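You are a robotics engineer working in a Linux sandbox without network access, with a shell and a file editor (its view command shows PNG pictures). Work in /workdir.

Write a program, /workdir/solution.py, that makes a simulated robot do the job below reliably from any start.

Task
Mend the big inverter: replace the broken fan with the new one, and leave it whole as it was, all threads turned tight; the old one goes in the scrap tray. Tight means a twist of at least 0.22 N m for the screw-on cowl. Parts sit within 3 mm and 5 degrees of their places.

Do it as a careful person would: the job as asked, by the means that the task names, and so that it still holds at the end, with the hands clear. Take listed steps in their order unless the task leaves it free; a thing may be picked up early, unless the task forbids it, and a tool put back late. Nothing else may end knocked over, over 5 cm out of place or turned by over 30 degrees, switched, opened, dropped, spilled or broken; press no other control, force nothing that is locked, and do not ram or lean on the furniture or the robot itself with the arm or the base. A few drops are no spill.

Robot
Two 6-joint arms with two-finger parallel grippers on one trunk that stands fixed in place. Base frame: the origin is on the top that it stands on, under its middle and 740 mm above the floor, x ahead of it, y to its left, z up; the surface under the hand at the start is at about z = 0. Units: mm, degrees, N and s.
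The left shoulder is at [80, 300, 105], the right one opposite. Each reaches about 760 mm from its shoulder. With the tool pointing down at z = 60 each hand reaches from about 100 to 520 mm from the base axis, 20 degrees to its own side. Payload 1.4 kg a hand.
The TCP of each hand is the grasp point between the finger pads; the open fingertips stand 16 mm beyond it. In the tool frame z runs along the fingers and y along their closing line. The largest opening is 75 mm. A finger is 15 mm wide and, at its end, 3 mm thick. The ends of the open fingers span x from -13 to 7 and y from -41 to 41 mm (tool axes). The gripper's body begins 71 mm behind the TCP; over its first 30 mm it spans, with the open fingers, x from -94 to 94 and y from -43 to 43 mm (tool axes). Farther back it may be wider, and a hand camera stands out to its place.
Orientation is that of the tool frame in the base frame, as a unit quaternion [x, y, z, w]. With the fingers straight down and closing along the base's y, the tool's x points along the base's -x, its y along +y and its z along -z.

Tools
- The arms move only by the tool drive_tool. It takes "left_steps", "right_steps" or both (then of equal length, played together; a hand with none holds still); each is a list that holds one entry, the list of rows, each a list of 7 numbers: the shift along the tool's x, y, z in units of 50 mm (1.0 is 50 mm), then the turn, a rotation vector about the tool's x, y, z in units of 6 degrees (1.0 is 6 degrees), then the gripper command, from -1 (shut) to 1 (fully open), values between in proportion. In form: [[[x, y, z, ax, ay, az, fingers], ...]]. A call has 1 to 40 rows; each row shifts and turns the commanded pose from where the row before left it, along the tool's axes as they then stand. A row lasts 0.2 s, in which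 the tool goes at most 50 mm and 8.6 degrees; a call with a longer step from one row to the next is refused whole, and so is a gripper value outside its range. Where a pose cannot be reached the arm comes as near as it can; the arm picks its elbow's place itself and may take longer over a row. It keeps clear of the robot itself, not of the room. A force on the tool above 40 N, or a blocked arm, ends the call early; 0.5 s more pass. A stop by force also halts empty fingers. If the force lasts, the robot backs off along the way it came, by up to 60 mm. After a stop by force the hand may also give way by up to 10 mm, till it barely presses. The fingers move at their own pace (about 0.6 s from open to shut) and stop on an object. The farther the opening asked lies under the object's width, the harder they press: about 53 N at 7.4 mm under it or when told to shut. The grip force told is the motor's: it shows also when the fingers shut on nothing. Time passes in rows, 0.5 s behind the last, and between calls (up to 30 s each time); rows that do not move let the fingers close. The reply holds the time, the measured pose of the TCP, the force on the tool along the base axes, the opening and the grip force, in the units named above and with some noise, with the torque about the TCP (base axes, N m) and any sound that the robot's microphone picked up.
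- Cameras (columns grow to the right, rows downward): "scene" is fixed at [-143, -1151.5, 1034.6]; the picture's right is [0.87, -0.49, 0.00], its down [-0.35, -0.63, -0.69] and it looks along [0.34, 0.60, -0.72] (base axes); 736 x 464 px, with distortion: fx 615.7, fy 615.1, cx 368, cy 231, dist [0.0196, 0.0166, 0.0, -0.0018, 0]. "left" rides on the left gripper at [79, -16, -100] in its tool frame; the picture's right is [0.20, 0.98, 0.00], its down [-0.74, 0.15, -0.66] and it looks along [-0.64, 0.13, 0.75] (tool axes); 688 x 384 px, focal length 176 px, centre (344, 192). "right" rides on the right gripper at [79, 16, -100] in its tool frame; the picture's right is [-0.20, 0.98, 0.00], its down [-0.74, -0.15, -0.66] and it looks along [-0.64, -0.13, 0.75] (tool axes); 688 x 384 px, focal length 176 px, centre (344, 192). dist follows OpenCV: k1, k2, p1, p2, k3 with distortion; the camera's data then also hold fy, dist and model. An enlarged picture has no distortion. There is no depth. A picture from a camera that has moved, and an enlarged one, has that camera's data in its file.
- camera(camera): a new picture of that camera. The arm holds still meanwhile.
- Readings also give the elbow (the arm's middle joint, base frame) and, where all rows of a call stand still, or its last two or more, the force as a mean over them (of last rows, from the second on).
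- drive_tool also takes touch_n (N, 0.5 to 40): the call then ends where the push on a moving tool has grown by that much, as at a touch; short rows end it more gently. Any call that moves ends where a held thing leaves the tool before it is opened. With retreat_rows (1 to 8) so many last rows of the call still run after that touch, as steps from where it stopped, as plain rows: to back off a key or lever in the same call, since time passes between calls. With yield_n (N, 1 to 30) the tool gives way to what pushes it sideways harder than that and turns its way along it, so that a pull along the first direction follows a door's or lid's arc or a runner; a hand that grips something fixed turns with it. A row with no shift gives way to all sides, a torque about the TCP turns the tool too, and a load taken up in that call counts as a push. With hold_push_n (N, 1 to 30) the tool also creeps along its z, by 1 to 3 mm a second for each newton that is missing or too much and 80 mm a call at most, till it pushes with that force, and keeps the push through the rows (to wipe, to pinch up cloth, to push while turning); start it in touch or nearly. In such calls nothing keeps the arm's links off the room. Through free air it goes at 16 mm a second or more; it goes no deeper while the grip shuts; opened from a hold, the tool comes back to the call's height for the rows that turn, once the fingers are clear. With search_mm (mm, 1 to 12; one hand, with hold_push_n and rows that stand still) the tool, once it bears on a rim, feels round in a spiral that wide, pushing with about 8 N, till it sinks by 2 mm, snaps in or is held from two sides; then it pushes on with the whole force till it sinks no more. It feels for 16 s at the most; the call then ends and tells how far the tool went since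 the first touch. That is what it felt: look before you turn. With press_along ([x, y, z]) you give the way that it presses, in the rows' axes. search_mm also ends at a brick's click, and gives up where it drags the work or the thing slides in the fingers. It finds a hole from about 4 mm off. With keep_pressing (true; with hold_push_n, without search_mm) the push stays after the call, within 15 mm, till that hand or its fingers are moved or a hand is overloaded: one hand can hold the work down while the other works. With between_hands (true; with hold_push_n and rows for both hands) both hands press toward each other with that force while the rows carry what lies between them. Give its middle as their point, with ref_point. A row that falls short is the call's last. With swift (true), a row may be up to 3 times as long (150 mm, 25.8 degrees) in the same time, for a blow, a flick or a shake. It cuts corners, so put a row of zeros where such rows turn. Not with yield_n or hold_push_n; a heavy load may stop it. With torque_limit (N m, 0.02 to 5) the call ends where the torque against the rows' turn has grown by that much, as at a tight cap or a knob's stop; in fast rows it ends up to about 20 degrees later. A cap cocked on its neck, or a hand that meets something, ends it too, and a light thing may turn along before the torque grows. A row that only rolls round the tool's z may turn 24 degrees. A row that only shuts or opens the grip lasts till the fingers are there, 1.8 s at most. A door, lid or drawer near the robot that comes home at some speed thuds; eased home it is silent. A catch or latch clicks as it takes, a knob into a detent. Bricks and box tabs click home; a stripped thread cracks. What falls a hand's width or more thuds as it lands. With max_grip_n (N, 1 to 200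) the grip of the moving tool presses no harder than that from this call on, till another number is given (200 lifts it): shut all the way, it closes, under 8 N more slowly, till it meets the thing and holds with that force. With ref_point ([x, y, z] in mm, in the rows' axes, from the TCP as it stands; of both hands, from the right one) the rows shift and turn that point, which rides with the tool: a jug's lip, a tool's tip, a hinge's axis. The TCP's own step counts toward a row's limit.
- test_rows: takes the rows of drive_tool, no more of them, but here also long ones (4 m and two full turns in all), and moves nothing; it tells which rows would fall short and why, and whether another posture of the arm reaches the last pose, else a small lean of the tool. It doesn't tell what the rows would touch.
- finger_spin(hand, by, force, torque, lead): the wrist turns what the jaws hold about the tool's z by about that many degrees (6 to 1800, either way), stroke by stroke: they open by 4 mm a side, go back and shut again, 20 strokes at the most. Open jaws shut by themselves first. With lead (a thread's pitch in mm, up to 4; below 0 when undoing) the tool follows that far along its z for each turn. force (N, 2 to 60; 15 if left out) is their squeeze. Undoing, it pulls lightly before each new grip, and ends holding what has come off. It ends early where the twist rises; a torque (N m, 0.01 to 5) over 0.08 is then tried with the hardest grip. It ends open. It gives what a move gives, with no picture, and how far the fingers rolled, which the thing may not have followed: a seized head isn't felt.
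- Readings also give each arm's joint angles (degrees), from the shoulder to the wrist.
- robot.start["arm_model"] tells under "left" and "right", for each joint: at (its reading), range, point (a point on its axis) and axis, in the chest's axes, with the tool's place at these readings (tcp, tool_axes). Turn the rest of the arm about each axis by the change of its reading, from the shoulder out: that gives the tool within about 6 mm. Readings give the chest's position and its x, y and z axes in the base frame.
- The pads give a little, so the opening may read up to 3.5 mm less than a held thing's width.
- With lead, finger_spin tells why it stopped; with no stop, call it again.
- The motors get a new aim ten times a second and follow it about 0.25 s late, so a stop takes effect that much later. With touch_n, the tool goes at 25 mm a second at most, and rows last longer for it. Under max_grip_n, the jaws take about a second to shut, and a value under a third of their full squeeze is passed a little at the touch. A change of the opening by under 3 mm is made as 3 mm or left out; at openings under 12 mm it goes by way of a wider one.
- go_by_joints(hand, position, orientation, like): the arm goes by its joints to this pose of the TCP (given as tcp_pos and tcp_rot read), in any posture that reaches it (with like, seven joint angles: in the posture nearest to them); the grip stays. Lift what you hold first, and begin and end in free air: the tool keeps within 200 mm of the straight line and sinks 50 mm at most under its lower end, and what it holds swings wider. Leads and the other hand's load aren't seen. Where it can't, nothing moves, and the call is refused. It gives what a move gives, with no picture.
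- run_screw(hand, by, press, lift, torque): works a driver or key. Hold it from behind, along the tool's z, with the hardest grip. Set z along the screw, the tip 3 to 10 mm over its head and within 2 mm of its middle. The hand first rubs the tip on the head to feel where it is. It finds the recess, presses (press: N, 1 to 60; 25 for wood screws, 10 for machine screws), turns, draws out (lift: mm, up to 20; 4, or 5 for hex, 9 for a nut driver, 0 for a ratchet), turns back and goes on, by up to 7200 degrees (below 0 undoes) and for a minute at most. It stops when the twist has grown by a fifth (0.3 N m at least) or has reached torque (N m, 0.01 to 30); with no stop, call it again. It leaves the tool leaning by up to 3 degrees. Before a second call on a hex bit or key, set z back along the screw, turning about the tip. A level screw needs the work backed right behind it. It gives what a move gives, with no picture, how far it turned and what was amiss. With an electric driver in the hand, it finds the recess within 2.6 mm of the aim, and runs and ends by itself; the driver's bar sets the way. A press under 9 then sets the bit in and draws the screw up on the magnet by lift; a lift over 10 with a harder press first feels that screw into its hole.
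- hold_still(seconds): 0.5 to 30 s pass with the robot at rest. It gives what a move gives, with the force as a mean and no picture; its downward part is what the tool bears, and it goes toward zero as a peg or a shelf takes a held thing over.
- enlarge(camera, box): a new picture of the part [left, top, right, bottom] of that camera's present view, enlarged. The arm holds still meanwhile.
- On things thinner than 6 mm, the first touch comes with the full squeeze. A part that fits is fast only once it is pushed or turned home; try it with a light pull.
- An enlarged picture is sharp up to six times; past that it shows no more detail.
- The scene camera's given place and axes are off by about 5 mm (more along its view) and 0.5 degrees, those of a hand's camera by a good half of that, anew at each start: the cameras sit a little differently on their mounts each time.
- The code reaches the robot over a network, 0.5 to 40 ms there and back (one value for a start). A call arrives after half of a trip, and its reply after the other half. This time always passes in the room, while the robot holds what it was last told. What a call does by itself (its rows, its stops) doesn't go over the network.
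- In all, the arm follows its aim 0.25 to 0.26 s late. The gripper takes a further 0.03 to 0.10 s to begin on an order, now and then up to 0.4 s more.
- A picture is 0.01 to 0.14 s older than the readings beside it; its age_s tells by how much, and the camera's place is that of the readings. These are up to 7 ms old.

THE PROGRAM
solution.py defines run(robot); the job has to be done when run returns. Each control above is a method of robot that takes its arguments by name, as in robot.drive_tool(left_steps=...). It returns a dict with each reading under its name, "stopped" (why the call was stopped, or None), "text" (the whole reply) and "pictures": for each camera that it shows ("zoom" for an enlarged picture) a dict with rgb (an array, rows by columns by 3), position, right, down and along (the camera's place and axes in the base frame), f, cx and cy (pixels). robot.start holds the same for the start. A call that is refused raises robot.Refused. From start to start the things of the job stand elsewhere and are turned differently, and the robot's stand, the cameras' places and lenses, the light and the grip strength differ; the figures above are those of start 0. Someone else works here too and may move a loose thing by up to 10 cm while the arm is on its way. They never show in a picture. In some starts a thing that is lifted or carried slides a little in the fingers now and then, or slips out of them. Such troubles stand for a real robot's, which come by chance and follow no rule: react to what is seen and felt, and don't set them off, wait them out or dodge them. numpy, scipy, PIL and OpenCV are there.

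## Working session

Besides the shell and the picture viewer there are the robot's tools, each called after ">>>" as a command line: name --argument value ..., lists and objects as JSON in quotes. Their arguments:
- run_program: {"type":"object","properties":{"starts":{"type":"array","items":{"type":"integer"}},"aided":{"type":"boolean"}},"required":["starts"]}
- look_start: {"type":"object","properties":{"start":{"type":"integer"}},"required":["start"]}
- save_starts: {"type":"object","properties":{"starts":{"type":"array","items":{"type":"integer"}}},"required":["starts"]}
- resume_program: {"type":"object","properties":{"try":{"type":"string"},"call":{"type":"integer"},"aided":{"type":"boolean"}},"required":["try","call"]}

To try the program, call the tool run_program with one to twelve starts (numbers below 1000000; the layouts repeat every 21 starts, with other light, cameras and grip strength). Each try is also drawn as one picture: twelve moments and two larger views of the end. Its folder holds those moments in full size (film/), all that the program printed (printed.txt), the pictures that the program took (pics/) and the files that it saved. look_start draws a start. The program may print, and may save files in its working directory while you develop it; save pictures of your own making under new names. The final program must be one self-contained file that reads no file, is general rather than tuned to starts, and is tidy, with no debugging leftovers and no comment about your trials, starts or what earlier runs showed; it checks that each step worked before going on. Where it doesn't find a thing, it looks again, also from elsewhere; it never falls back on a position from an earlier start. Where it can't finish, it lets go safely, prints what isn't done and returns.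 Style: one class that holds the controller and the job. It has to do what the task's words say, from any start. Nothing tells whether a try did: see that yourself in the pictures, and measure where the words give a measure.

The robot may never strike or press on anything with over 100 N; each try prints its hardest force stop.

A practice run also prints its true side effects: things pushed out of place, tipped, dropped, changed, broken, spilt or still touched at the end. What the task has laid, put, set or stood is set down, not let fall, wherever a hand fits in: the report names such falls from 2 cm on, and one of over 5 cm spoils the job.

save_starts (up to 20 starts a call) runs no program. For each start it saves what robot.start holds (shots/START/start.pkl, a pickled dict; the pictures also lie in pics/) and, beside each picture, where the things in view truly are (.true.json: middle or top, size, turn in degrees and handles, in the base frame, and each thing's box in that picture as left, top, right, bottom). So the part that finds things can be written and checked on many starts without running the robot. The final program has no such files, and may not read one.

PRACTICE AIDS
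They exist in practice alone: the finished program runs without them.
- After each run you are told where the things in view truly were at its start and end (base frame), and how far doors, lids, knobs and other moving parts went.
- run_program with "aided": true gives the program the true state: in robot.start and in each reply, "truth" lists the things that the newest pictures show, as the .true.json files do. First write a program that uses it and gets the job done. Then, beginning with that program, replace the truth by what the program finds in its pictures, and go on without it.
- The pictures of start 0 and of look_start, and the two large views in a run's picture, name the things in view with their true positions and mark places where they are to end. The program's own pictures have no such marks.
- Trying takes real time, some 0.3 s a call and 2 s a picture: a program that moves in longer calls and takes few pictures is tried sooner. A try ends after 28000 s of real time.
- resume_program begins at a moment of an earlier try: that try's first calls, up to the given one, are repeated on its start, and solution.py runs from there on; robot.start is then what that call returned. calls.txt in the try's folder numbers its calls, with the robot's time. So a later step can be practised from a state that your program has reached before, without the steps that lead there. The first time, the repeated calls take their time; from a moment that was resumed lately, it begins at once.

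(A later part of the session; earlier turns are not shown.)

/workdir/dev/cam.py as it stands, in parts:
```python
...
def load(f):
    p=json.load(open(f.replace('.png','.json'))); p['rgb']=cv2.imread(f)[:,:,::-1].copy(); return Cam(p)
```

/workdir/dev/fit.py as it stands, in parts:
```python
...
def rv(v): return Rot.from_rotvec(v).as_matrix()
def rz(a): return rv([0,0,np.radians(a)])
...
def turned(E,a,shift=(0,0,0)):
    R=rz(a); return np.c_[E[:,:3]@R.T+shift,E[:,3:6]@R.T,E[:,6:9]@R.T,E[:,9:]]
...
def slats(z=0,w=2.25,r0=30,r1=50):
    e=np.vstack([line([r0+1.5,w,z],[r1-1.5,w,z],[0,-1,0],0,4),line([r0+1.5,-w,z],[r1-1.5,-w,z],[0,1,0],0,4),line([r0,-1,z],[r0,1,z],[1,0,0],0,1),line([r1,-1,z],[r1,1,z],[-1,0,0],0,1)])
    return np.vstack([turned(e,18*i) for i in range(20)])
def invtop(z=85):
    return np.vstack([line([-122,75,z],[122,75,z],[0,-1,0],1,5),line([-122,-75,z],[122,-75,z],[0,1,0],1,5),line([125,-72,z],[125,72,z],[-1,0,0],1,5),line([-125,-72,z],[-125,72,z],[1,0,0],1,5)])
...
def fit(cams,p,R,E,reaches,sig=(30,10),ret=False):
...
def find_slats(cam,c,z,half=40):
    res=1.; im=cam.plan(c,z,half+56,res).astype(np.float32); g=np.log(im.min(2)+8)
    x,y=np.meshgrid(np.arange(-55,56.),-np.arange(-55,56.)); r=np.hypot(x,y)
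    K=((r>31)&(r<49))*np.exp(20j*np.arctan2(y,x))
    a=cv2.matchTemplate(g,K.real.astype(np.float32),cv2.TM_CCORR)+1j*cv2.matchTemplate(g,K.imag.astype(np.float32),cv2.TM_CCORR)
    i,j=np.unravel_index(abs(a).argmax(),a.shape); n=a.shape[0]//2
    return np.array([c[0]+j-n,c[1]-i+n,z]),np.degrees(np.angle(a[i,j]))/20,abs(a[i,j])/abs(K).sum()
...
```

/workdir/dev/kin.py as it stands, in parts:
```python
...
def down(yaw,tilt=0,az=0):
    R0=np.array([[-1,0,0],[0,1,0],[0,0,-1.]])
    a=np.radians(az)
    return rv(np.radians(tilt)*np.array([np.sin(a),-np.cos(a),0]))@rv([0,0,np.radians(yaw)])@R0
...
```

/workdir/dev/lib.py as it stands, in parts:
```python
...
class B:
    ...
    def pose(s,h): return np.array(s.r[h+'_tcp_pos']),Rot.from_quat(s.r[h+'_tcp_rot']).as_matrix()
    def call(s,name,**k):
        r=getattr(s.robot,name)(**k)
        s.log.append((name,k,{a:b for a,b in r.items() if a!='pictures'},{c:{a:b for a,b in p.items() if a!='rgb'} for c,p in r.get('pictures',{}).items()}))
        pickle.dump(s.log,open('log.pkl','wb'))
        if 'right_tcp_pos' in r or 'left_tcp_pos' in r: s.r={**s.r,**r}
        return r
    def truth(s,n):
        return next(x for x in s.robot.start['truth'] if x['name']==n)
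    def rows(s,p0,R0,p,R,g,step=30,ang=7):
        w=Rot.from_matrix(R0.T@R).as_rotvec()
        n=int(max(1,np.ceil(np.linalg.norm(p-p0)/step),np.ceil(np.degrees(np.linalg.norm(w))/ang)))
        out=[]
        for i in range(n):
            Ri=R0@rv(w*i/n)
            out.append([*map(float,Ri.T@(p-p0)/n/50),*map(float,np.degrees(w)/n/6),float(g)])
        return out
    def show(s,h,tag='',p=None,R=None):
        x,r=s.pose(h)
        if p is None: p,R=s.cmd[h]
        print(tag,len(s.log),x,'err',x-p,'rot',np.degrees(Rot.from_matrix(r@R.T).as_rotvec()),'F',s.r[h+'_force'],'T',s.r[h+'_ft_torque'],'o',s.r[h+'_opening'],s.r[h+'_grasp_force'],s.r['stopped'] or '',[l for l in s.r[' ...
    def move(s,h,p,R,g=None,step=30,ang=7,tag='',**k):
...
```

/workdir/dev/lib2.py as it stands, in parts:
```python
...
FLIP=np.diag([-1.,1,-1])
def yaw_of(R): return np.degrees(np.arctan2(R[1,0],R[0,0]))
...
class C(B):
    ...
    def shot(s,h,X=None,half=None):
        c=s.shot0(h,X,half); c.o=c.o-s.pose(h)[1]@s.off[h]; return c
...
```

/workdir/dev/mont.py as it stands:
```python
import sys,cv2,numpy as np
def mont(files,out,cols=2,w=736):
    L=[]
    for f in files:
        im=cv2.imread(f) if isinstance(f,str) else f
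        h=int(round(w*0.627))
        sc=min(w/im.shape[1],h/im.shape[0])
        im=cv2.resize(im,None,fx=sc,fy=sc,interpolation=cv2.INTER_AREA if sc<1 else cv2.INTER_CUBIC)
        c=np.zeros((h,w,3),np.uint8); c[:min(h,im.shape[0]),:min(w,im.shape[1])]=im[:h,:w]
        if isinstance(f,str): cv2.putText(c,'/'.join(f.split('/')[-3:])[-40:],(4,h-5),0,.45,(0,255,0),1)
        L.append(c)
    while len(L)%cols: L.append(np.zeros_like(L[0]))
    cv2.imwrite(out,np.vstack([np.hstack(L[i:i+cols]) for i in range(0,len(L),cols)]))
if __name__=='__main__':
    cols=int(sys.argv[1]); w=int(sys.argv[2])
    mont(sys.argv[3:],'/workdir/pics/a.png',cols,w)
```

View /workdir/pics/a.png

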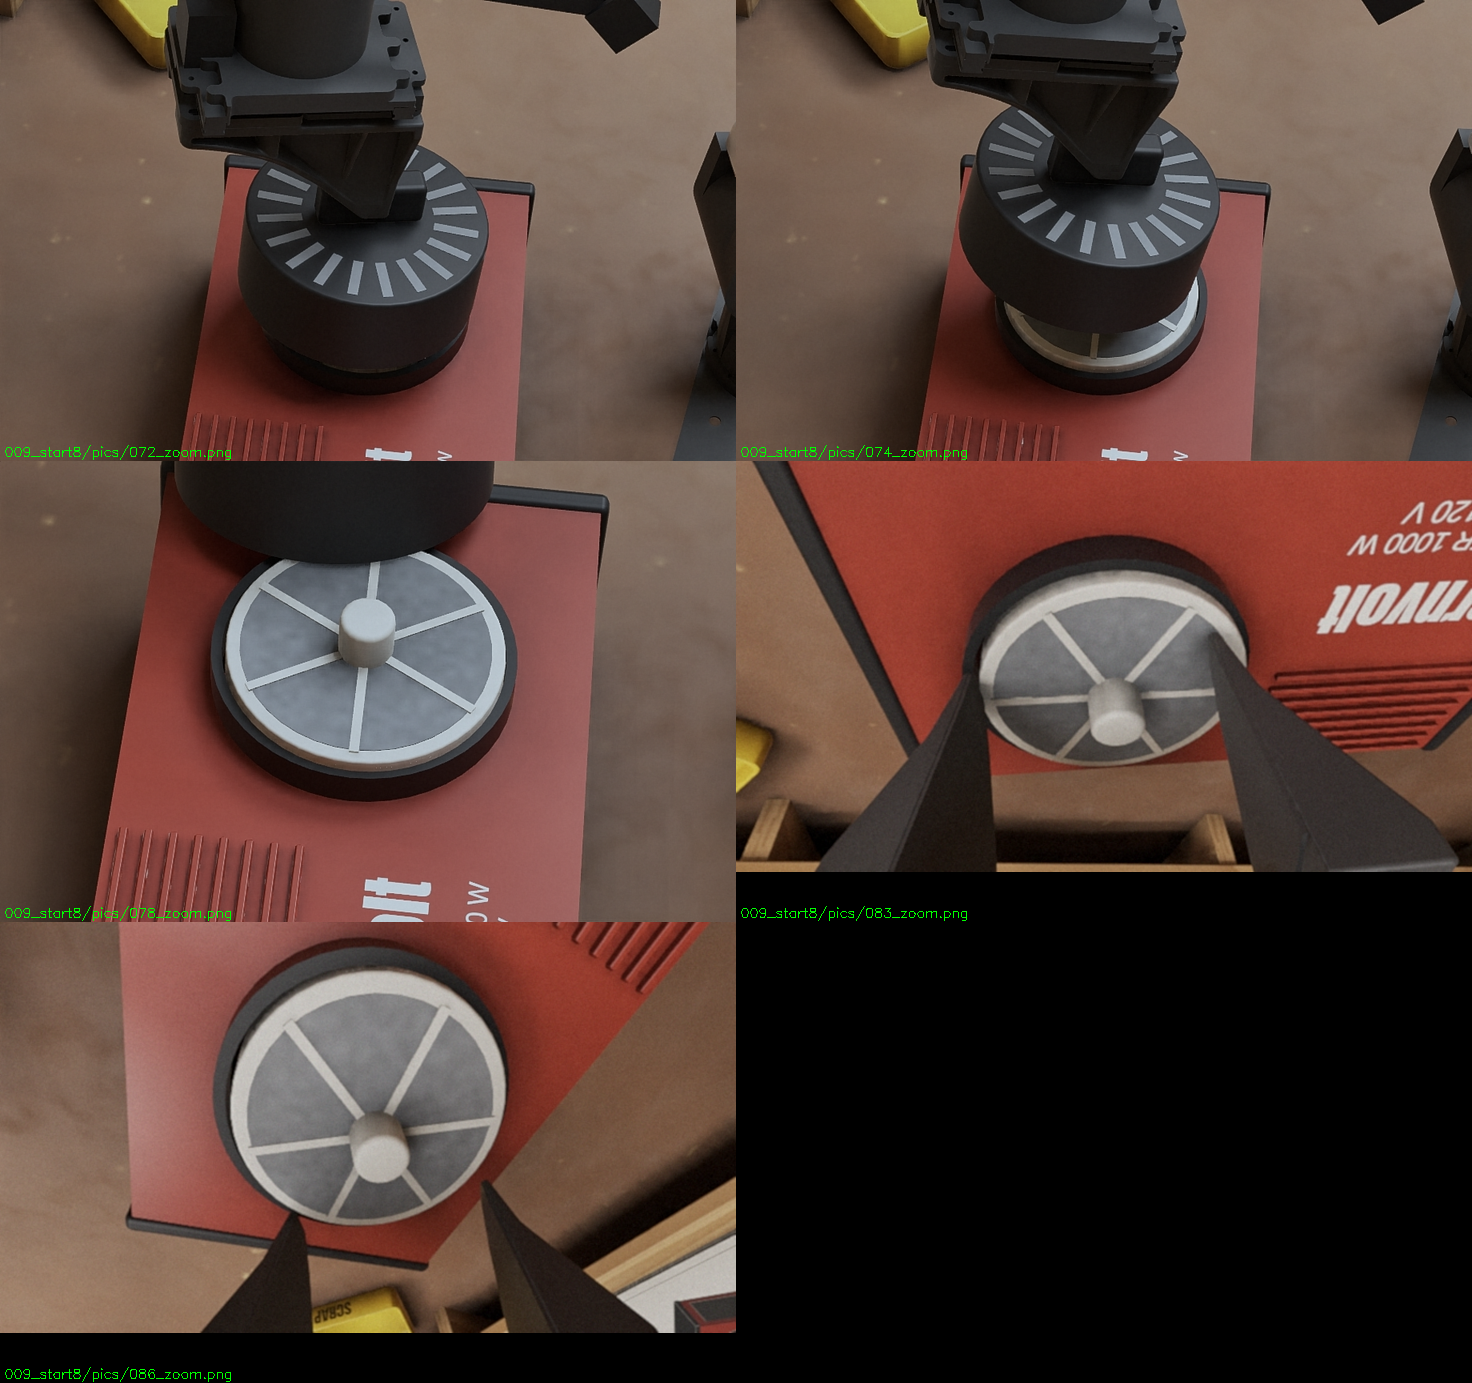

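```bash
cd /workdir; python3 - <<'E'
import pickle,numpy as np
L=pickle.load(open('runs/009_start8/log.pkl','rb'))
for i in (0,1,6,7,9,11):
    n,k,r,_=L[i]; rows=np.array(k['right_steps'][0]); print(i+1,len(rows),rows[0].round(2),r['time'])
    print('   ',[l for l in r['text'].split('\n') if not l.startswith(('left','chest','right_elbow','right_ft','right_grasp','right_tcp_rot','right_force','right_opening','time'))])
L=pickle.load(open('runs/008_start8/log.pkl','rb'))
seen=set()
for i,(n,k,r,_) in enumerate(L):
    for l in r['text'].split('\n'):
        if not l.startswith(('left_','chest','right_','time','right joints')) and 'times' not in l: print(i+1,l)
E
```

```text
1 2 [ 0.01  0.   -0.1   0.    0.    0.   -1.  ] 90.7
    ['right_tcp_pos: [256.4, -203.3, 162.3]', 'right_joint angles: [38.0, -4.7, 0.0, 101.3, 87.2, 91.6, -65.4]', 'right hand out of reach, approached as far as the arm can: row 1 (row 1: joint 4 at its end (1 is at the shoulder); short by 4.0 mm and 0.0 degrees)', "right joints allow a turn about the tool's z of: [160.0, -10.0]"]
2 11 [ 0.    0.   -0.   -0.06 -0.06  1.13 -1.  ] 93.4
    ['right_tcp_pos: [256.8, -206.1, 163.6]', 'right_joint angles: [24.9, 1.6, 0.0, 95.0, 87.2, 87.7, -5.9]', "right joints allow a turn about the tool's z of: [80.0, -70.0]"]
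7 11 [ 0.   -0.28 -0.01 -0.02 -0.02  0.45 -1.  ] 98.2
    ['right_tcp_pos: [298.5, -283.7, 203.2]', 'right_joint angles: [0.4, -1.1, 0.0, 87.0, 87.7, 82.3, -10.0]', 'right hand out of reach, approached as far as the arm can: row 7 (row 7: joint 4 at its end (1 is at the shoulder); short by 8.0 mm and 1.0 degrees)', "right joints allow a turn about the tool's z of: [120.0, -110.0]"]
8 9 [ 0.1  -0.06  0.26  0.11  0.19  0.02 -1.  ] 100.8
    ['right_tcp_pos: [291.3, -289.2, 146.7]', 'right_joint angles: [-0.1, -3.5, 0.0, 102.5, 76.4, 83.7, -9.1]', "right joints allow a turn about the tool's z of: [140.0, -110.0]", 'stops so far: 1, the hardest at 56 N', 'stopped in row 7 (right hand): the force on the tool passed its limit at 56 N (the readings are from after the stop); the commanded pose is now the measured one']
10 15 [-0.   -0.    0.06  0.    0.    0.   -1.  ] 101.7
    ['right_tcp_pos: [291.5, -286.6, 149.4]', 'right_joint angles: [-0.2, -3.4, 0.0, 101.8, 76.9, 82.8, -9.1]', "right joints allow a turn about the tool's z of: [130.0, -110.0]", 'stops so far: 1, the hardest at 56 N', "stopped in row 2 (right hand): the force on the tool changed by as much as was asked; the commanded pose now lies on the row's line, as far along as the tool got"]
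12 4 [-0.06  0.07 -0.59  0.3   0.01  0.37  0.5 ] 104.1
    ['right_tcp_pos: [295.7, -287.6, 197.0]', 'right_joint angles: [1.0, -1.8, 0.0, 89.0, 86.5, 85.8, -5.0]', 'right hand out of reach, approached as far as the arm can: row 2 (row 2: joint 4 at its end (1 is at the shoulder); short by 11.0 mm and 1.0 degrees)', "right joints allow a turn about the tool's z of: [100.0, -100.0]", 'stops so far: 1, the hardest at 56 N']
```

```bash
cd /workdir
sed -n 20,42p runs/008_start8/log.txt | cut -c1-140
```

```text
90 20 [ 254.8 -203.8  150.7] err [ 2.1 -1.3  3.7] rot [-0.6 -1.2 -1.6] F [-0.7, -0.9, 8.8] T [0.0, -0.22, -0.11] o 13.6 31.7  
180 21 [ 258.  -205.   151.5] err [ 5.3 -2.5  3.7] rot [-1.  -1.9 -1.7] F [4.1, 1.7, 4.1] T [-0.08, -0.07, -0.04] o 13.6 32.3  
pull 22 [ 257.8 -205.   152.5] err [ 4.7 -2.8 -1.7] rot [-1.1 -1.1 -0.4] F [-1.6, -7.5, -20.2] T [-0.09, 0.0, -0.13] o 13.6 31.2  
 23 [ 257.8 -205.   151.2] err [ 5.1 -2.5  3.4] rot [-0.9 -1.6  0.1] F [6.1, 2.5, 7.7] T [-0.13, 0.48, -0.12] o 13.6 32.3  
 24 [ 254.2 -202.7  149.4] err [ 1.5 -0.2  1.6] rot [-0.2 -0.5  0.2] F [-0.2, -0.8, 0.2] T [-0.02, -0.05, 0.07] o 67.3 0.1  
 25 [ 252.9 -202.7  150.7] err [ 0.1 -0.3  0.4] rot [0.2 0.2 1.6] F [1.3, 1.9, -0.2] T [0.08, 0.03, 0.03] o 67.3 0.0  
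 26 [ 252.4 -201.8  151.2] err [-0.4  0.6  0.9] rot [ 0.4 -0.2  1.9] F [2.8, 0.8, 2.3] T [0.03, -0.06, 0.03] o 67.3 0.1  
free cowl [ 251.7 -203.6  125.6] yaw -75.7 axis [3.2 2.9] (201, 208, 0.1651252701606153) in tool [-0.8  0.4 25.6] [ 0.4 -0.2  2.4]
 28 [ 251.1 -201.8  149.5] err [-1.8  0.7  1.9] rot [0.2 0.1 0.6] F [2.6, 0.6, 2.2] T [0.03, 0.02, 0.06] o 67.3 0.2  
 29 [ 252.8 -202.   148.8] err [-0.1  0.5  1.2] rot [ 0.1 -0.  -0. ] F [-0.8, 0.7, 0.1] T [-0.09, -0.08, 0.0] o 13.6 32.9  
90 30 [ 254.6 -203.9  152.2] err [ 1.6 -1.4  3.9] rot [-0.6 -1.4 -1.7] F [1.6, -1.2, 12.9] T [0.01, -0.02, -0.11] o 13.6 32.9  
180 31 [ 258.2 -204.8  153.3] err [ 5.2 -2.4  4.2] rot [-1.  -2.  -1.8] F [3.7, 0.3, 5.2] T [0.09, -0.05, -0.12] o 13.6 33.1  
pull 32 [ 257.7 -205.1  154.6] err [ 4.3 -3.  -0.9] rot [-1.4 -1.2 -0.3] F [-1.9, -7.3, -19.2] T [-0.05, -0.05, -0.12] o 13.6 33.6  
 33 [ 258.1 -205.   153.5] err [ 5.1 -2.6  4.4] rot [-1.  -1.5  0.1] F [6.1, 2.0, 7.4] T [-0.15, 0.37, -0.09] o 13.6 33.1  
 34 [ 254.1 -202.9  151.2] err [ 1.1 -0.5  2.1] rot [-0.1 -0.3  0.1] F [1.3, 1.9, -0.1] T [-0.01, -0.07, -0.04] o 67.3 0.0  
 35 [ 253.1 -201.7  152.8] err [-0.1  0.6  1.3] rot [0.2 0.2 1.8] F [3.0, 3.2, 1.9] T [0.04, 0.0, 0.01] o 67.3 0.1  
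 36 [ 253.4 -201.4  153.4] err [0.2 0.9 1.9] rot [ 0.3 -0.2  2.2] F [3.0, 1.2, 1.6] T [0.03, -0.07, 0.0] o 67.3 0.0  
free cowl [ 251.8 -204.   127.3] yaw -76.1 axis [3.2 2.9] (208, 210, 0.19850761260603542) in tool [-1.2 -0.6 26.3] [ 0.3 -0.1  2.6]
 38 [ 251.8 -202.7  151.6] err [-1.2  0.2  2.4] rot [ 0.2 -0.1  0.6] F [2.3, 2.1, 2.1] T [-0.01, 0.02, 0.05] o 67.3 0.0  
 39 [ 252.6 -202.3  151. ] err [-0.4  0.6  1.8] rot [ 0.1 -0.   0.3] F [-0.7, 0.1, -0.2] T [0.03, -0.11, 0.01] o 13.6 32.7  
90 40 [ 255.3 -203.7  154.9] err [ 2.2 -0.8  4.9] rot [-0.4 -1.6 -1.6] F [1.8, 0.0, 13.7] T [-0.05, -0.04, -0.12] o 13.6 32.1  
180 41 [ 257.9 -204.6  155.8] err [ 4.8 -1.8  5.1] rot [-0.7 -2.  -1.5] F [3.9, 2.3, 6.7] T [-0.2, 0.02, -0.07] o 13.6 32.4  
pull 42 [ 257.8 -204.5  156.7] err [ 4.3 -2.  -0.5] rot [-0.8 -1.  -0.2] F [-1.2, -8.7, -18.8] T [0.02, -0.02, -0.09] o 13.6 32.6  
```

```bash
cd /workdir/dev; cat >> lib2.py <<'E'
    def kin(s,h): return Kin(s.robot.start['arm_model'][h],np.array([0,0,105.]))
    def q(s,h): return np.array(s.r[h+'_joint angles'])[[0,1,3,4,5,6]]
    def feas(s,h,p,R):
        k=s.kin(h); q,e=k.ik(np.array(p,float),R,s.q(h))
        return q if e<.1 and np.all(q>k.rng[:,0]+2.5) and np.all(q<k.rng[:,1]-2.5) else None
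    def jmove(s,h,p,R,g=None,tag=''):
        if g is not None: s.g[h]=g
        k=s.kin(h); q1=s.feas(h,p,R)
        if q1 is None: print('infeasible',p); return False
        q0=k.ik(*s.pose(h),s.q(h))[0]; n=int(max(1,np.ceil(abs(q1-q0).max()/5))); P=[k.fk(q0+(q1-q0)*i/n)[:2] for i in range(n+1)]
        rows=sum([s.rows(*a,*b,s.g[h],45,8.4) for a,b in zip(P,P[1:])],[])
        for i in range(0,len(rows),40): r=s.call('drive_tool',**{h+'_steps':[rows[i:i+40]]})
        s.cmd[h]=(np.array(p,float),R); s.show(h,tag+('OUT' if 'out of reach' in r['text'] else '')); return True
    def settle(s,h,n=2):
        p,R=s.cmd[h]
        for i in range(n):
            s.cmd[h]=s.pose(h); s.move(h,p,R,tag='settle')
E
cat > ../solution.py <<'E'
import sys; sys.path.insert(0,'/workdir/dev')
from lib2 import *
def run(robot):
    b=C(robot)
    t=b.truth('screw-on cowl'); c=np.array(t['centre']); c[2]=130
    h='right' if c[1]<0 else 'left'; base=np.array([60,-300 if h=='right' else 300,0.])
    d=c-base; az0=np.degrees(np.arctan2(d[1],d[0])); r0=np.hypot(*d[:2])
    p,R=b.pose(h); a=np.degrees(np.arctan2(p[1]-base[1],p[0]-60))
    b.jmove(h,p+[0,0,80],down(a,20,a))
    rng=np.random.default_rng(1)
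    P=[(az0,r0,205,ps,16) for ps in (0,45,90,45,0,-45,-90,-45,0)]
    P+=[(az0+da,r0+dr,z,ps,tl) for da,dr,z,ps,tl in ((0,-70,200,0,15),(0,-70,290,0,40),(0,20,260,0,35),(15,0,220,-40,22),(-15,0,220,40,22),(-40,-40,200,60,15),(-60,-20,200,80,15),(30,0,210,-70,20),(0,40,230,20,30))]
    P+=[(az0,r0,205,0,16)]
    for az,r,z,ps,tl in P:
        if h=='right' and az<-60 or h=='left' and az>45: continue
        x=base+[r*np.cos(np.radians(az)),r*np.sin(np.radians(az)),z]
        if b.jmove(h,x,down(az+ps,tl,az)):
            b.move(h,*b.cmd[h])
            b.shot(h,c+[0,20,-30],130)
            if az<-25 or r<r0-50: b.call('enlarge',camera=h,box=[248,142,440,249])
E
```

```text
(no output)
```

>>> run_program --starts '[8,15,11,2,0]' --aided true

```text
start 8: the program ran to its end; ended at 55 s after 57 calls; force stops 0; side effects: none; picture: runs/010_start8/film.png
truly, at the start (base frame, mm): big inverter middle [243.0, -153.0, 49.0], turned -78.0 degrees; new fan middle [460.0, 61.0, 21.0], turned -74.0 degrees; screw-on cowl middle [252.0, -197.0, 118.0], turned -77.0 degrees; mend scrap top [435.0, -467.0, 4.0], turned -127.0 degrees; scrap tray middle [435.0, -467.0, 15.0], turned -127.0 degrees; leaflet middle [658.0, -163.0, 203.0], turned -92.0 degrees
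truly, at the end (base frame, mm): big inverter middle [243.0, -153.0, 49.0], turned -78.0 degrees; new fan middle [460.0, 61.0, 21.0], turned -74.0 degrees; screw-on cowl middle [252.0, -197.0, 118.0], turned -77.0 degrees; mend scrap top [435.0, -467.0, 4.0], turned -127.0 degrees; scrap tray middle [435.0, -467.0, 15.0], turned -127.0 degrees; leaflet middle [658.0, -163.0, 203.0], turned -92.0 degrees

start 15: the program ran to its end; ended at 60 s after 58 calls; force stops 0; side effects: none; picture: runs/010_start15/film.png
truly, at the start (base frame, mm): big inverter middle [422.0, -299.0, 49.0], turned -94.0 degrees; new fan middle [396.0, -97.0, 21.0], turned -176.0 degrees; screw-on cowl middle [420.0, -344.0, 118.0], turned -94.0 degrees; mend scrap top [225.0, -608.0, 4.0], turned -117.0 degrees; scrap tray middle [225.0, -608.0, 15.0], turned -117.0 degrees
truly, at the end (base frame, mm): big inverter middle [422.0, -299.0, 49.0], turned -94.0 degrees; new fan middle [396.0, -97.0, 21.0], turned -176.0 degrees; screw-on cowl middle [420.0, -344.0, 118.0], turned -94.0 degrees; mend scrap top [225.0, -608.0, 4.0], turned -117.0 degrees; leaflet middle [656.0, -277.0, 203.0], turned -90.0 degrees; scrap tray middle [225.0, -608.0, 15.0], turned -117.0 degrees

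start 11: the program ran to its end; ended at 63 s after 62 calls; force stops 0; side effects: none; picture: runs/010_start11/film.png
truly, at the start (base frame, mm): big inverter middle [402.0, 321.0, 49.0], turned -89.0 degrees; new fan middle [190.0, 200.0, 21.0], turned 48.0 degrees; screw-on cowl middle [403.0, 276.0, 118.0], turned -89.0 degrees; mend scrap top [414.0, -150.0, 4.0], turned -72.0 degrees; scrap tray middle [414.0, -150.0, 15.0], turned -72.0 degrees
truly, at the end (base frame, mm): big inverter middle [402.0, 321.0, 49.0], turned -89.0 degrees; new fan middle [190.0, 200.0, 21.0], turned 48.0 degrees; screw-on cowl middle [403.0, 276.0, 118.0], turned -89.0 degrees; mend scrap top [414.0, -150.0, 4.0], turned -72.0 degrees; scrap tray middle [414.0, -150.0, 15.0], turned -72.0 degrees; leaflet middle [650.0, 179.0, 203.0], turned -89.0 degrees

start 2: the program ran to its end; ended at 58 s after 61 calls; force stops 0; side effects: none; picture: runs/010_start2/film.png
truly, at the start (base frame, mm): big inverter middle [338.0, -162.0, 49.0], turned -58.0 degrees; new fan middle [451.0, 57.0, 21.0], turned 173.0 degrees; screw-on cowl middle [362.0, -200.0, 118.0], turned -58.0 degrees; mend scrap top [431.0, -522.0, 4.0], turned -104.0 degrees; scrap tray middle [431.0, -522.0, 15.0], turned -104.0 degrees; leaflet middle [650.0, -243.0, 203.0], turned -91.0 degrees
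truly, at the end (base frame, mm): big inverter middle [338.0, -162.0, 49.0], turned -58.0 degrees; new fan middle [451.0, 57.0, 21.0], turned 173.0 degrees; screw-on cowl middle [362.0, -200.0, 118.0], turned -58.0 degrees; mend scrap top [431.0, -522.0, 4.0], turned -104.0 degrees; leaflet middle [650.0, -243.0, 203.0], turned -91.0 degrees; scrap tray middle [431.0, -522.0, 15.0], turned -104.0 degrees

start 0: the program ran to its end; ended at 51 s after 55 calls; force stops 0; side effects: none; picture: runs/010_start0/film.png
truly, at the start (base frame, mm): big inverter middle [292.0, -315.0, 49.0], turned -123.0 degrees; new fan middle [253.0, -46.0, 21.0], turned -151.0 degrees; screw-on cowl middle [267.0, -353.0, 118.0], turned -123.0 degrees; mend scrap top [198.0, -585.0, 4.0], turned -67.0 degrees; leaflet middle [644.0, -352.0, 203.0], turned -91.0 degrees; scrap tray middle [198.0, -585.0, 15.0], turned -67.0 degrees
truly, at the end (base frame, mm): big inverter middle [292.0, -315.0, 49.0], turned -123.0 degrees; new fan middle [253.0, -46.0, 21.0], turned -151.0 degrees; screw-on cowl middle [267.0, -353.0, 118.0], turned -123.0 degrees; mend scrap top [198.0, -585.0, 4.0], turned -67.0 degrees; scrap tray middle [198.0, -585.0, 15.0], turned -67.0 degrees; leaflet middle [644.0, -352.0, 203.0], turned -91.0 degrees
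```

```bash
cd /workdir/dev; cat > t4.py <<'E'
from cam import *; from fit import *; from kin import Kin
import glob,pickle,json,sys
np.set_printoptions(precision=2,suppress=True,linewidth=170)
out={}
for s in (8,15,11,2,0):
    d=f'../runs/010_start{s}'; log=pickle.load(open(d+'/log.pkl','rb')); fs=sorted(glob.glob(d+'/pics/*zoom.png'))
    T={x['name']:x for x in json.load(open(f'../shots/{s}/pics/000_scene.true.json'))['things']}
    c0=np.array(T['screw-on cowl']['centre']);c0[2]=130; yi=T['big inverter']['yaw']; yc=T['screw-on cowl']['yaw']
    h='right' if c0[1]<0 else 'left'; rows=[]; k=0; fing=[]
    for i,l in enumerate(log):
        if l[0]=='drive_tool': rd=l[2]
        if l[0]!='enlarge': continue
        c=load(fs[k]); k+=1
        if l[1]['box']==[248,142,440,249]: fing.append((fs[k-1],rd)); continue
        p,a,sc=max([find_slats(c,c0,c0[2]+z,45) for z in range(-24,25,6)],key=lambda t:t[2])
        a=a+18*round((yc-a)/18); kk=c.f[0]/176
        p,R,q=fit([c],p,rz(a),slats(),[2*kk,2*kk,2,2])
        best=None
        E=np.vstack([turned(slats(),yc-yi),turned(invtop(-44.5),0,[-45,0,0])])
        p2,R2,q2=fit([c],p,R@rz(yi-yc),E,[6*kk,4*kk,2*kk,3,2])
        pi,Ri,qi=fit([c],p2,R2,turned(invtop(-44.5),0,[-45,0,0]),[2,2]); pc,Rc,qc=fit([c],p2,R2,turned(slats(),yc-yi),[2,2])
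        rows.append(dict(f=fs[k-1],rd=rd,p=p2,R=R2,q=q2))
        if s in (8,15) and k<8: print(s,round(sc,2),p2-c0,np.degrees(Rot.from_matrix(R2@rz(-yi)).as_rotvec()),q2[:2],R2.T@(pi-pc),np.degrees(Rot.from_matrix(Ri.T@Rc).as_rotvec()))
    out[s]=(h,c0,yi,rows,fing)
pickle.dump(out,open('err.pkl','wb'))
E
python3 t4.py
cat > t5.py <<'E'
from fit import *; from kin import Kin
import pickle
from scipy.optimize import least_squares
np.set_printoptions(precision=2,suppress=True,linewidth=170)
D=pickle.load(open('err.pkl','rb'))
for mode in ('off','off+sag','off+sag+lash'):
  print(mode)
  for s,(h,c0,yi,rows,fing) in D.items():
    k=Kin(pickle.load(open(f'../shots/{s}/start.pkl','rb'))['arm_model'][h],np.array([0,0,105.]))
    obs=[];qp=None
    for r in rows:
        rd=r['rd']; x=np.array(rd[h+'_tcp_pos']); R=Rot.from_quat(rd[h+'_tcp_rot']).as_matrix(); q=np.array(rd[h+'_joint angles'])[[0,1,3,4,5,6]]
        xf,Rf,P,A=k.fk(q)
        m=[(P[1]+P[2])/2,(P[2]+P[3])/2,P[5]]; ms=[1.5,1.,1.3]
        tau=np.array([sum(w*9.81e-3*np.cross(X-P[j],[0,0,-1])@A[j] for X,w,last in zip(m,ms,(1,2,5)) if j<=last) for j in range(6)])
        dq=np.zeros(6) if qp is None else np.tanh((q-qp)/1); qp=q
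        if r['q'][0]>.8*r['q'][1]: obs.append((q,R.T@(r['p']-x),R.T@r['R'],tau,dq,np.linalg.norm(xf-x)))
    def res(v):
        o=[]
        for q,pt,Rt,tau,dq,_ in obs:
            x,R,_,_=k.fk(q+v[:6]+(v[15:21]*tau if 'sag' in mode else 0)+(v[21:27]*dq if 'lash' in mode else 0)); p=x+R@(rv(np.radians(v[9:12]))@pt-v[6:9]); Rw=R@rv(np.radians(v[9:12]))@Rt
            o.append(np.r_[(p-c0-[v[12],v[13],0])/.4,np.degrees(Rot.from_matrix(Rw@rz(-yi-v[14])).as_rotvec())/.2])
        return np.r_[np.concatenate(o),v[:6]/3,v[6:9]/3,v[9:12]/.3,v[12:15]/.4,v[15:21]/1,v[21:27]/.5]
    S=least_squares(res,np.zeros(27),loss='soft_l1'); r=S.fun[:6*len(obs)].reshape(-1,6)*[.4,.4,.4,.2,.2,.2]
    print(s,len(obs),'rms',np.sqrt((r**2).mean(0)),'off',S.x[:6],'cam',S.x[6:12], 'fkerr %.2f'%max(o[-1] for o in obs))
    if 'sag' in mode: print('      sag',S.x[15:21],'lash',S.x[21:27])
E
python3 t5.py
```

```text
8 0.29 [  6.88 -11.28  -5.  ] [-3.2   2.13  1.84] (258, 267) [-0.33  0.34  0.75] [-0.34  0.12 -0.3 ]
8 0.29 [ 6.88 -9.27 -5.23] [-3.57  2.73  2.17] (237, 262) [-2.02 -1.35  4.18] [-0.82  1.41 -0.04]
8 0.27 [ 4.24 -9.86 -6.42] [-3.86  1.91  1.92] (272, 285) [-0.41 -0.01  0.96] [-0.05  0.06 -0.43]
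8 0.29 [ 6.85 -9.49 -5.57] [-3.42  2.9   1.78] (230, 263) [-1.29 -1.39  3.06] [-0.58  1.15 -0.17]
8 0.3 [  7.09 -11.25  -4.93] [-3.01  2.19  1.66] (281, 296) [-0.24  0.29  0.96] [-0.08 -0.07 -0.22]
8 0.28 [  4.29 -13.13  -7.05] [-2.99  2.88  1.42] (241, 257) [ 1.47 -1.39  0.1 ] [-1.23 -0.21 -0.67]
8 0.23 [  0.22 -14.6  -10.65] [-2.98  2.84  1.54] (275, 286) [0.61 0.07 0.69] [ 0.21  0.18 -0.42]
15 0.29 [ 0.16 -3.54 -6.14] [-0.37  0.1   4.58] (295, 297) [-0.41  0.2   1.2 ] [-0.23  0.17  0.05]
15 0.29 [ 2.76 -0.52 -4.86] [-0.12  1.28  4.88] (290, 299) [-1.83 -1.78  2.71] [-0.08  0.85  0.08]
15 0.28 [ 5.11  3.45 -6.34] [0.18 0.59 4.8 ] (308, 315) [-0.92 -0.13  1.61] [-0.12  0.27  0.03]
15 0.3 [ 3.27 -2.34 -5.5 ] [-0.04  1.33  4.56] (283, 292) [-1.82 -1.59  2.74] [-0.13  0.79  0.06]
15 0.3 [ 0.7  -3.11 -6.01] [-0.01  0.21  4.42] (287, 290) [-0.42  0.28  1.14] [-0.19  0.2  -0.  ]
15 0.27 [-2.53 -1.33 -6.04] [0.45 0.05 4.5 ] (279, 283) [-0.5   0.09  1.66] [-0.2   0.14 -0.02]
15 0.24 [-3.55  1.85 -5.34] [0.33 0.14 4.48] (308, 316) [-0.03  0.15  1.6 ] [ 0.07 -0.15  0.03]
off
8 18 rms [0.42 1.03 1.05 0.19 0.38 0.25] off [-0.76  0.3  -1.1  -2.96 -1.44  1.8 ] cam [-5.64 -0.42  1.73  0.14  0.23  0.01] fkerr 0.44
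15 18 rms [0.88 1.92 1.17 0.38 0.56 4.1 ] off [ 0.22 -0.05 -0.08  0.04  1.32  4.11] cam [-0.39 -1.19  5.52 -0.31 -0.1   0.02] fkerr 0.62
11 18 rms [0.57 0.76 0.55 0.21 0.58 0.76] off [-0.21 -0.5   0.24 -0.72 -0.77 -2.23] cam [ 0.87 -2.7  -0.2  -0.04  0.29  0.  ] fkerr 0.60
2 19 rms [2.65 6.12 2.99 0.28 0.35 0.28] off [ 0.45 -0.73  0.32 -0.07  0.37 -1.11] cam [ 8.1   0.7  -3.32  0.09  0.   -0.01] fkerr 0.60
0 17 rms [0.87 0.43 1.   0.26 0.37 0.21] off [ 0.03  0.21 -0.52 -4.24  0.38  0.46] cam [ 2.   -0.37 -2.21 -0.1  -0.23  0.  ] fkerr 0.69
off+sag
8 18 rms [0.47 1.15 0.88 0.17 0.37 0.25] off [-0.6  -0.15 -3.46 -2.29 -1.4   1.86] cam [-5.3  -0.39 -0.99  0.14  0.22  0.01] fkerr 0.44
      sag [ 0.    0.09  0.42  0.16 -0.16  0.  ] lash [0. 0. 0. 0. 0. 0.]
15 18 rms [0.84 1.96 1.17 0.36 0.53 4.1 ] off [ 0.24  0.42 -1.88  1.05  1.32  4.1 ] cam [-0.17 -1.22  0.54 -0.31 -0.13  0.02] fkerr 0.62
      sag [ 0.   -0.05  0.1   0.37  0.45  0.  ] lash [0. 0. 0. 0. 0. 0.]
11 18 rms [0.48 0.86 0.49 0.22 0.56 0.76] off [-0.2  -1.56  0.51 -0.3  -0.78 -2.26] cam [ 1.13 -2.68 -3.33 -0.04  0.27  0.  ] fkerr 0.60
      sag [-0.    0.09 -0.06  0.36  0.27  0.  ] lash [0. 0. 0. 0. 0. 0.]
2 19 rms [2.63 6.06 2.94 0.3  0.36 0.28] off [ 0.46 -1.29  0.58  0.    0.37 -1.12] cam [ 8.2   0.73 -4.36  0.09  0.04 -0.01] fkerr 0.60
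      sag [ 0.    0.08 -0.07  0.18  0.61  0.  ] lash [0. 0. 0. 0. 0. 0.]
0 17 rms [0.88 0.44 0.84 0.24 0.39 0.21] off [-0.01 -0.1  -1.31 -4.15  0.39  0.44] cam [ 2.01 -0.39 -1.96 -0.09 -0.21  0.  ] fkerr 0.69
      sag [ 0.    0.11  0.2  -0.16  0.26  0.  ] lash [0. 0. 0. 0. 0. 0.]
off+sag+lash
8 18 rms [0.41 1.04 0.85 0.16 0.38 0.23] off [-0.72  0.04 -3.84 -2.08 -1.42  1.79] cam [-5.38 -0.42 -2.1   0.13  0.24  0.01] fkerr 0.44
      sag [-0.    0.08  0.43  0.11 -0.31  0.  ] lash [-0.07 -0.02 -0.02 -0.04 -0.03 -0.06]
15 18 rms [0.78 1.53 1.2  0.32 0.5  4.12] off [ 0.19  0.43 -2.19  1.02  1.25  3.95] cam [-0.38 -1.36 -0.04 -0.24 -0.    0.01] fkerr 0.62
      sag [ 0.   -0.06  0.16  0.4   0.16  0.  ] lash [-0.18  0.02  0.02  0.01 -0.19 -0.13]
11 18 rms [0.42 0.53 0.38 0.2  0.57 0.74] off [-0.2  -0.92 -0.51 -0.43 -0.76 -2.24] cam [ 1.09 -2.62 -2.49 -0.05  0.32  0.  ] fkerr 0.60
      sag [-0.    0.06  0.08  0.28  0.21 -0.  ] lash [-0.11 -0.06 -0.02  0.   -0.04 -0.15]
2 19 rms [2.59 6.09 2.85 0.29 0.33 0.23] off [ 0.43 -1.06 -0.01  0.18  0.35 -1.12] cam [ 8.1   0.78 -5.48  0.11  0.11 -0.01] fkerr 0.60
      sag [ 0.    0.05 -0.02  0.24  0.3  -0.  ] lash [-0.12  0.04 -0.    0.02 -0.09 -0.02]
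0 17 rms [0.76 0.38 0.82 0.21 0.35 0.17] off [-0.01  0.23 -1.42 -3.78  0.27  0.24] cam [ 1.73 -0.48 -4.17 -0.09 -0.11 -0.  ] fkerr 0.69
      sag [-0.    0.07  0.08 -0.22  0.09 -0.  ] lash [-0.09  0.03  0.01 -0.08 -0.12 -0.  ]
```

```bash
cd /workdir/dev
cat >> lib2.py <<'E'
class D(C):
    dq={'right':np.array([-0.76,0.3,-1.1,-2.96,-1.44,1.8])}
    def rd(s,h,p,R):
        k=s.kin(h); q=k.ik(np.array(p,float),R,s.q(h))[0]; return k.fk(q-s.dq[h])[:2]
    def tr(s,h):
        k=s.kin(h); q=k.ik(*s.pose(h),s.q(h))[0]; return k.fk(q+s.dq[h])[:2]
    def J(s,h,p,R,**k): 
        assert s.jmove(h,*s.rd(h,p,R),**k)
    def M(s,h,p,R,**k):
        p,R=s.rd(h,p,R); assert s.feas(h,p,R) is not None,('inf',p); r=s.move(h,p,R,**k)
        if r['stopped']: s.cmd[h]=s.pose(h)
        print('   true',s.tr(h)[0]); return r
    def view(s,h,X,half,name):
        p,R=s.pose(h); x,r=s.tr(h); c=s.shot(h,p+R@r.T@(np.array(X,float)-x),half)
        c.o=x+r@R.T@(c.o-p); c.R=r@R.T@c.R; pickle.dump(c,open(name+'.pkl','wb')); cv2.imwrite(name+'.png',c.rgb[:,:,::-1]); return c
E
cat > ../solution.py <<'E'
import sys; sys.path.insert(0,'/workdir/dev')
from lib2 import *
def run(robot):
    b=D(robot); h='right'; b.g[h]=-1; b.off[h]=np.array([-5.6,-.4,1.7])
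    c=np.array([252.4,-196.6,0])
    p,R=b.tr(h); print(p,yaw_of(R@FLIP))
    b.M(h,p,rz(-75)@R)
    y=yaw_of(R@FLIP)-75
    b.M(h,c+[0,0,182],down(y,5,28),step=5)
    b.M(h,c+[0,0,210],down(y,12,28),step=5)
    b.J(h,[330,-350,215],down(-10,15,-10))
    b.J(h,[350,-330,90],down(-10))
    b.M(h,[350,-330,55],down(-10),step=3,touch_n=6)
    b.move(h,*b.cmd[h],g=.5)
    b.M(h,[350,-330,110],down(-10))
    b.J(h,[330,-330,200],down(-10,15,-10),g=1)
    b.J(h,c+[0,0,185],down(28,10,28))
    b.view(h,c+[0,0,100],65,'f1')
    b.J(h,c+[30,10,160],down(28,-3,28)); b.view(h,c+[0,0,100],60,'f2')
    b.J(h,c+[0,0,150],down(-50,0,28)); b.view(h,c+[0,0,100],60,'f3')
    b.J(h,c+[0,0,150],down(28,10,28),g=.2); b.settle(h)
    b.M(h,c+[0,0,126],down(28,10,28),step=5); b.settle(h)
    b.view(h,c+[0,0,100],60,'f4')
    b.move(h,*b.cmd[h],g=-1,max_grip_n=25)
    b.M(h,c+[0,0,134],down(28,10,28),step=2)
    b.M(h,c+[0,0,170],down(28,10,28),step=5)
    b.view(h,c+[0,0,120],70,'f5')
    b.call('enlarge',camera='scene',box=[330,180,470,300])
    b.J(h,[230,-420,170],down(-35,10,-35))
    b.J(h,[230,-420,75],down(-35,10,-35))
    b.M(h,[230,-420,30],down(-35,10,-35),step=3,touch_n=6)
    b.move(h,*b.cmd[h],g=.5)
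    b.M(h,[230,-420,100],down(-35,10,-35)); b.view(h,[230,-420,20],60,'f6')
    b.J(h,[230,-420,180],down(-35,10,-35),g=1)
    b.call('enlarge',camera='scene',box=[350,215,450,295])
    b.J(h,c+[0,0,180],down(28,10,28))
    b.J(h,c+[40,15,150],down(28,-3,28)); b.view(h,c+[0,0,90],55,'p1')
    b.J(h,c+[0,0,150],down(-50,0,28)); b.view(h,c+[0,0,90],55,'p2')
    b.J(h,c+[0,0,150],down(100,0,28)); b.view(h,c+[0,0,90],55,'p3')
E
```

```text
(no output)
```

>>> resume_program --try "008_start8" --call 52 --aided true

```text
start 8: the program crashed; ended at 90 s after 0 calls; force stops 0; side effects: mend cowl is still touched; picture: runs/011_start8/film.png
truly, at the start (base frame, mm): big inverter middle [243.0, -153.0, 49.0], turned -78.0 degrees; new fan middle [460.0, 61.0, 21.0], turned -74.0 degrees; screw-on cowl middle [252.0, -197.0, 118.0], turned -77.0 degrees; mend scrap top [435.0, -467.0, 4.0], turned -127.0 degrees; scrap tray middle [435.0, -467.0, 15.0], turned -127.0 degrees; leaflet middle [658.0, -163.0, 203.0], turned -92.0 degrees
truly, at the end (base frame, mm): big inverter middle [243.0, -153.0, 49.0], turned -78.0 degrees; new fan middle [460.0, 61.0, 21.0], turned -74.0 degrees; screw-on cowl middle [250.0, -196.0, 128.0], turned 101.0 degrees; scrap tray middle [435.0, -467.0, 15.0], turned -127.0 degrees; leaflet middle [658.0, -163.0, 203.0], turned -92.0 degrees
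```

```bash
cd /workdir; d=$(ls -d runs/* | tail -1); grep -v settle $d/log.txt | sed -e 's/rot \[[^]]*\]//; s/T \[[^]]*\]//' | cut -c1-130 | tail -42; python3 dev/mont.py 2 736 $(ls $d/pics/*zoom.png | tail -7|head -6)
```

```text
[ 267.1 -193.4  162.2] 100.79952437125529
Traceback (most recent call last):

  File "<frozen runpy>", line 203, in _run_module_as_main

  File "<frozen runpy>", line 88, in _run_code


  File "solution.py", line 7, in run
    b.M(h,p,rz(-75)@R)
    ~~~^^^^^^^^^^^^^^^

  File "/workdir/dev/lib2.py", line 71, in M
    p,R=s.rd(h,p,R); assert s.feas(h,p,R) is not None,('inf',p); r=s.move(h,p,R,**k)
                            ^^^^^^^^^^^^^^^^^^^^^^^^^

AssertionError: ('inf', array([ 253.6, -203.3,  162.3]))
ls: cannot access 'runs/011_start8/pics/*zoom.png': No such file or directory
Traceback (most recent call last):
  File "/workdir/dev/mont.py", line 16, in <module>
    mont(sys.argv[3:],'/workdir/pics/a.png',cols,w)
    ~~~~^^^^^^^^^^^^^^^^^^^^^^^^^^^^^^^^^^^^^^^^^^^
  File "/workdir/dev/mont.py", line 13, in mont
    cv2.imwrite(out,np.vstack([np.hstack(L[i:i+cols]) for i in range(0,len(L),cols)]))
                    ~~~~~~~~~^^^^^^^^^^^^^^^^^^^^^^^^^^^^^^^^^^^^^^^^^^^^^^^^^^^^^^^^
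ValueError: need at least one array to concatenate
```

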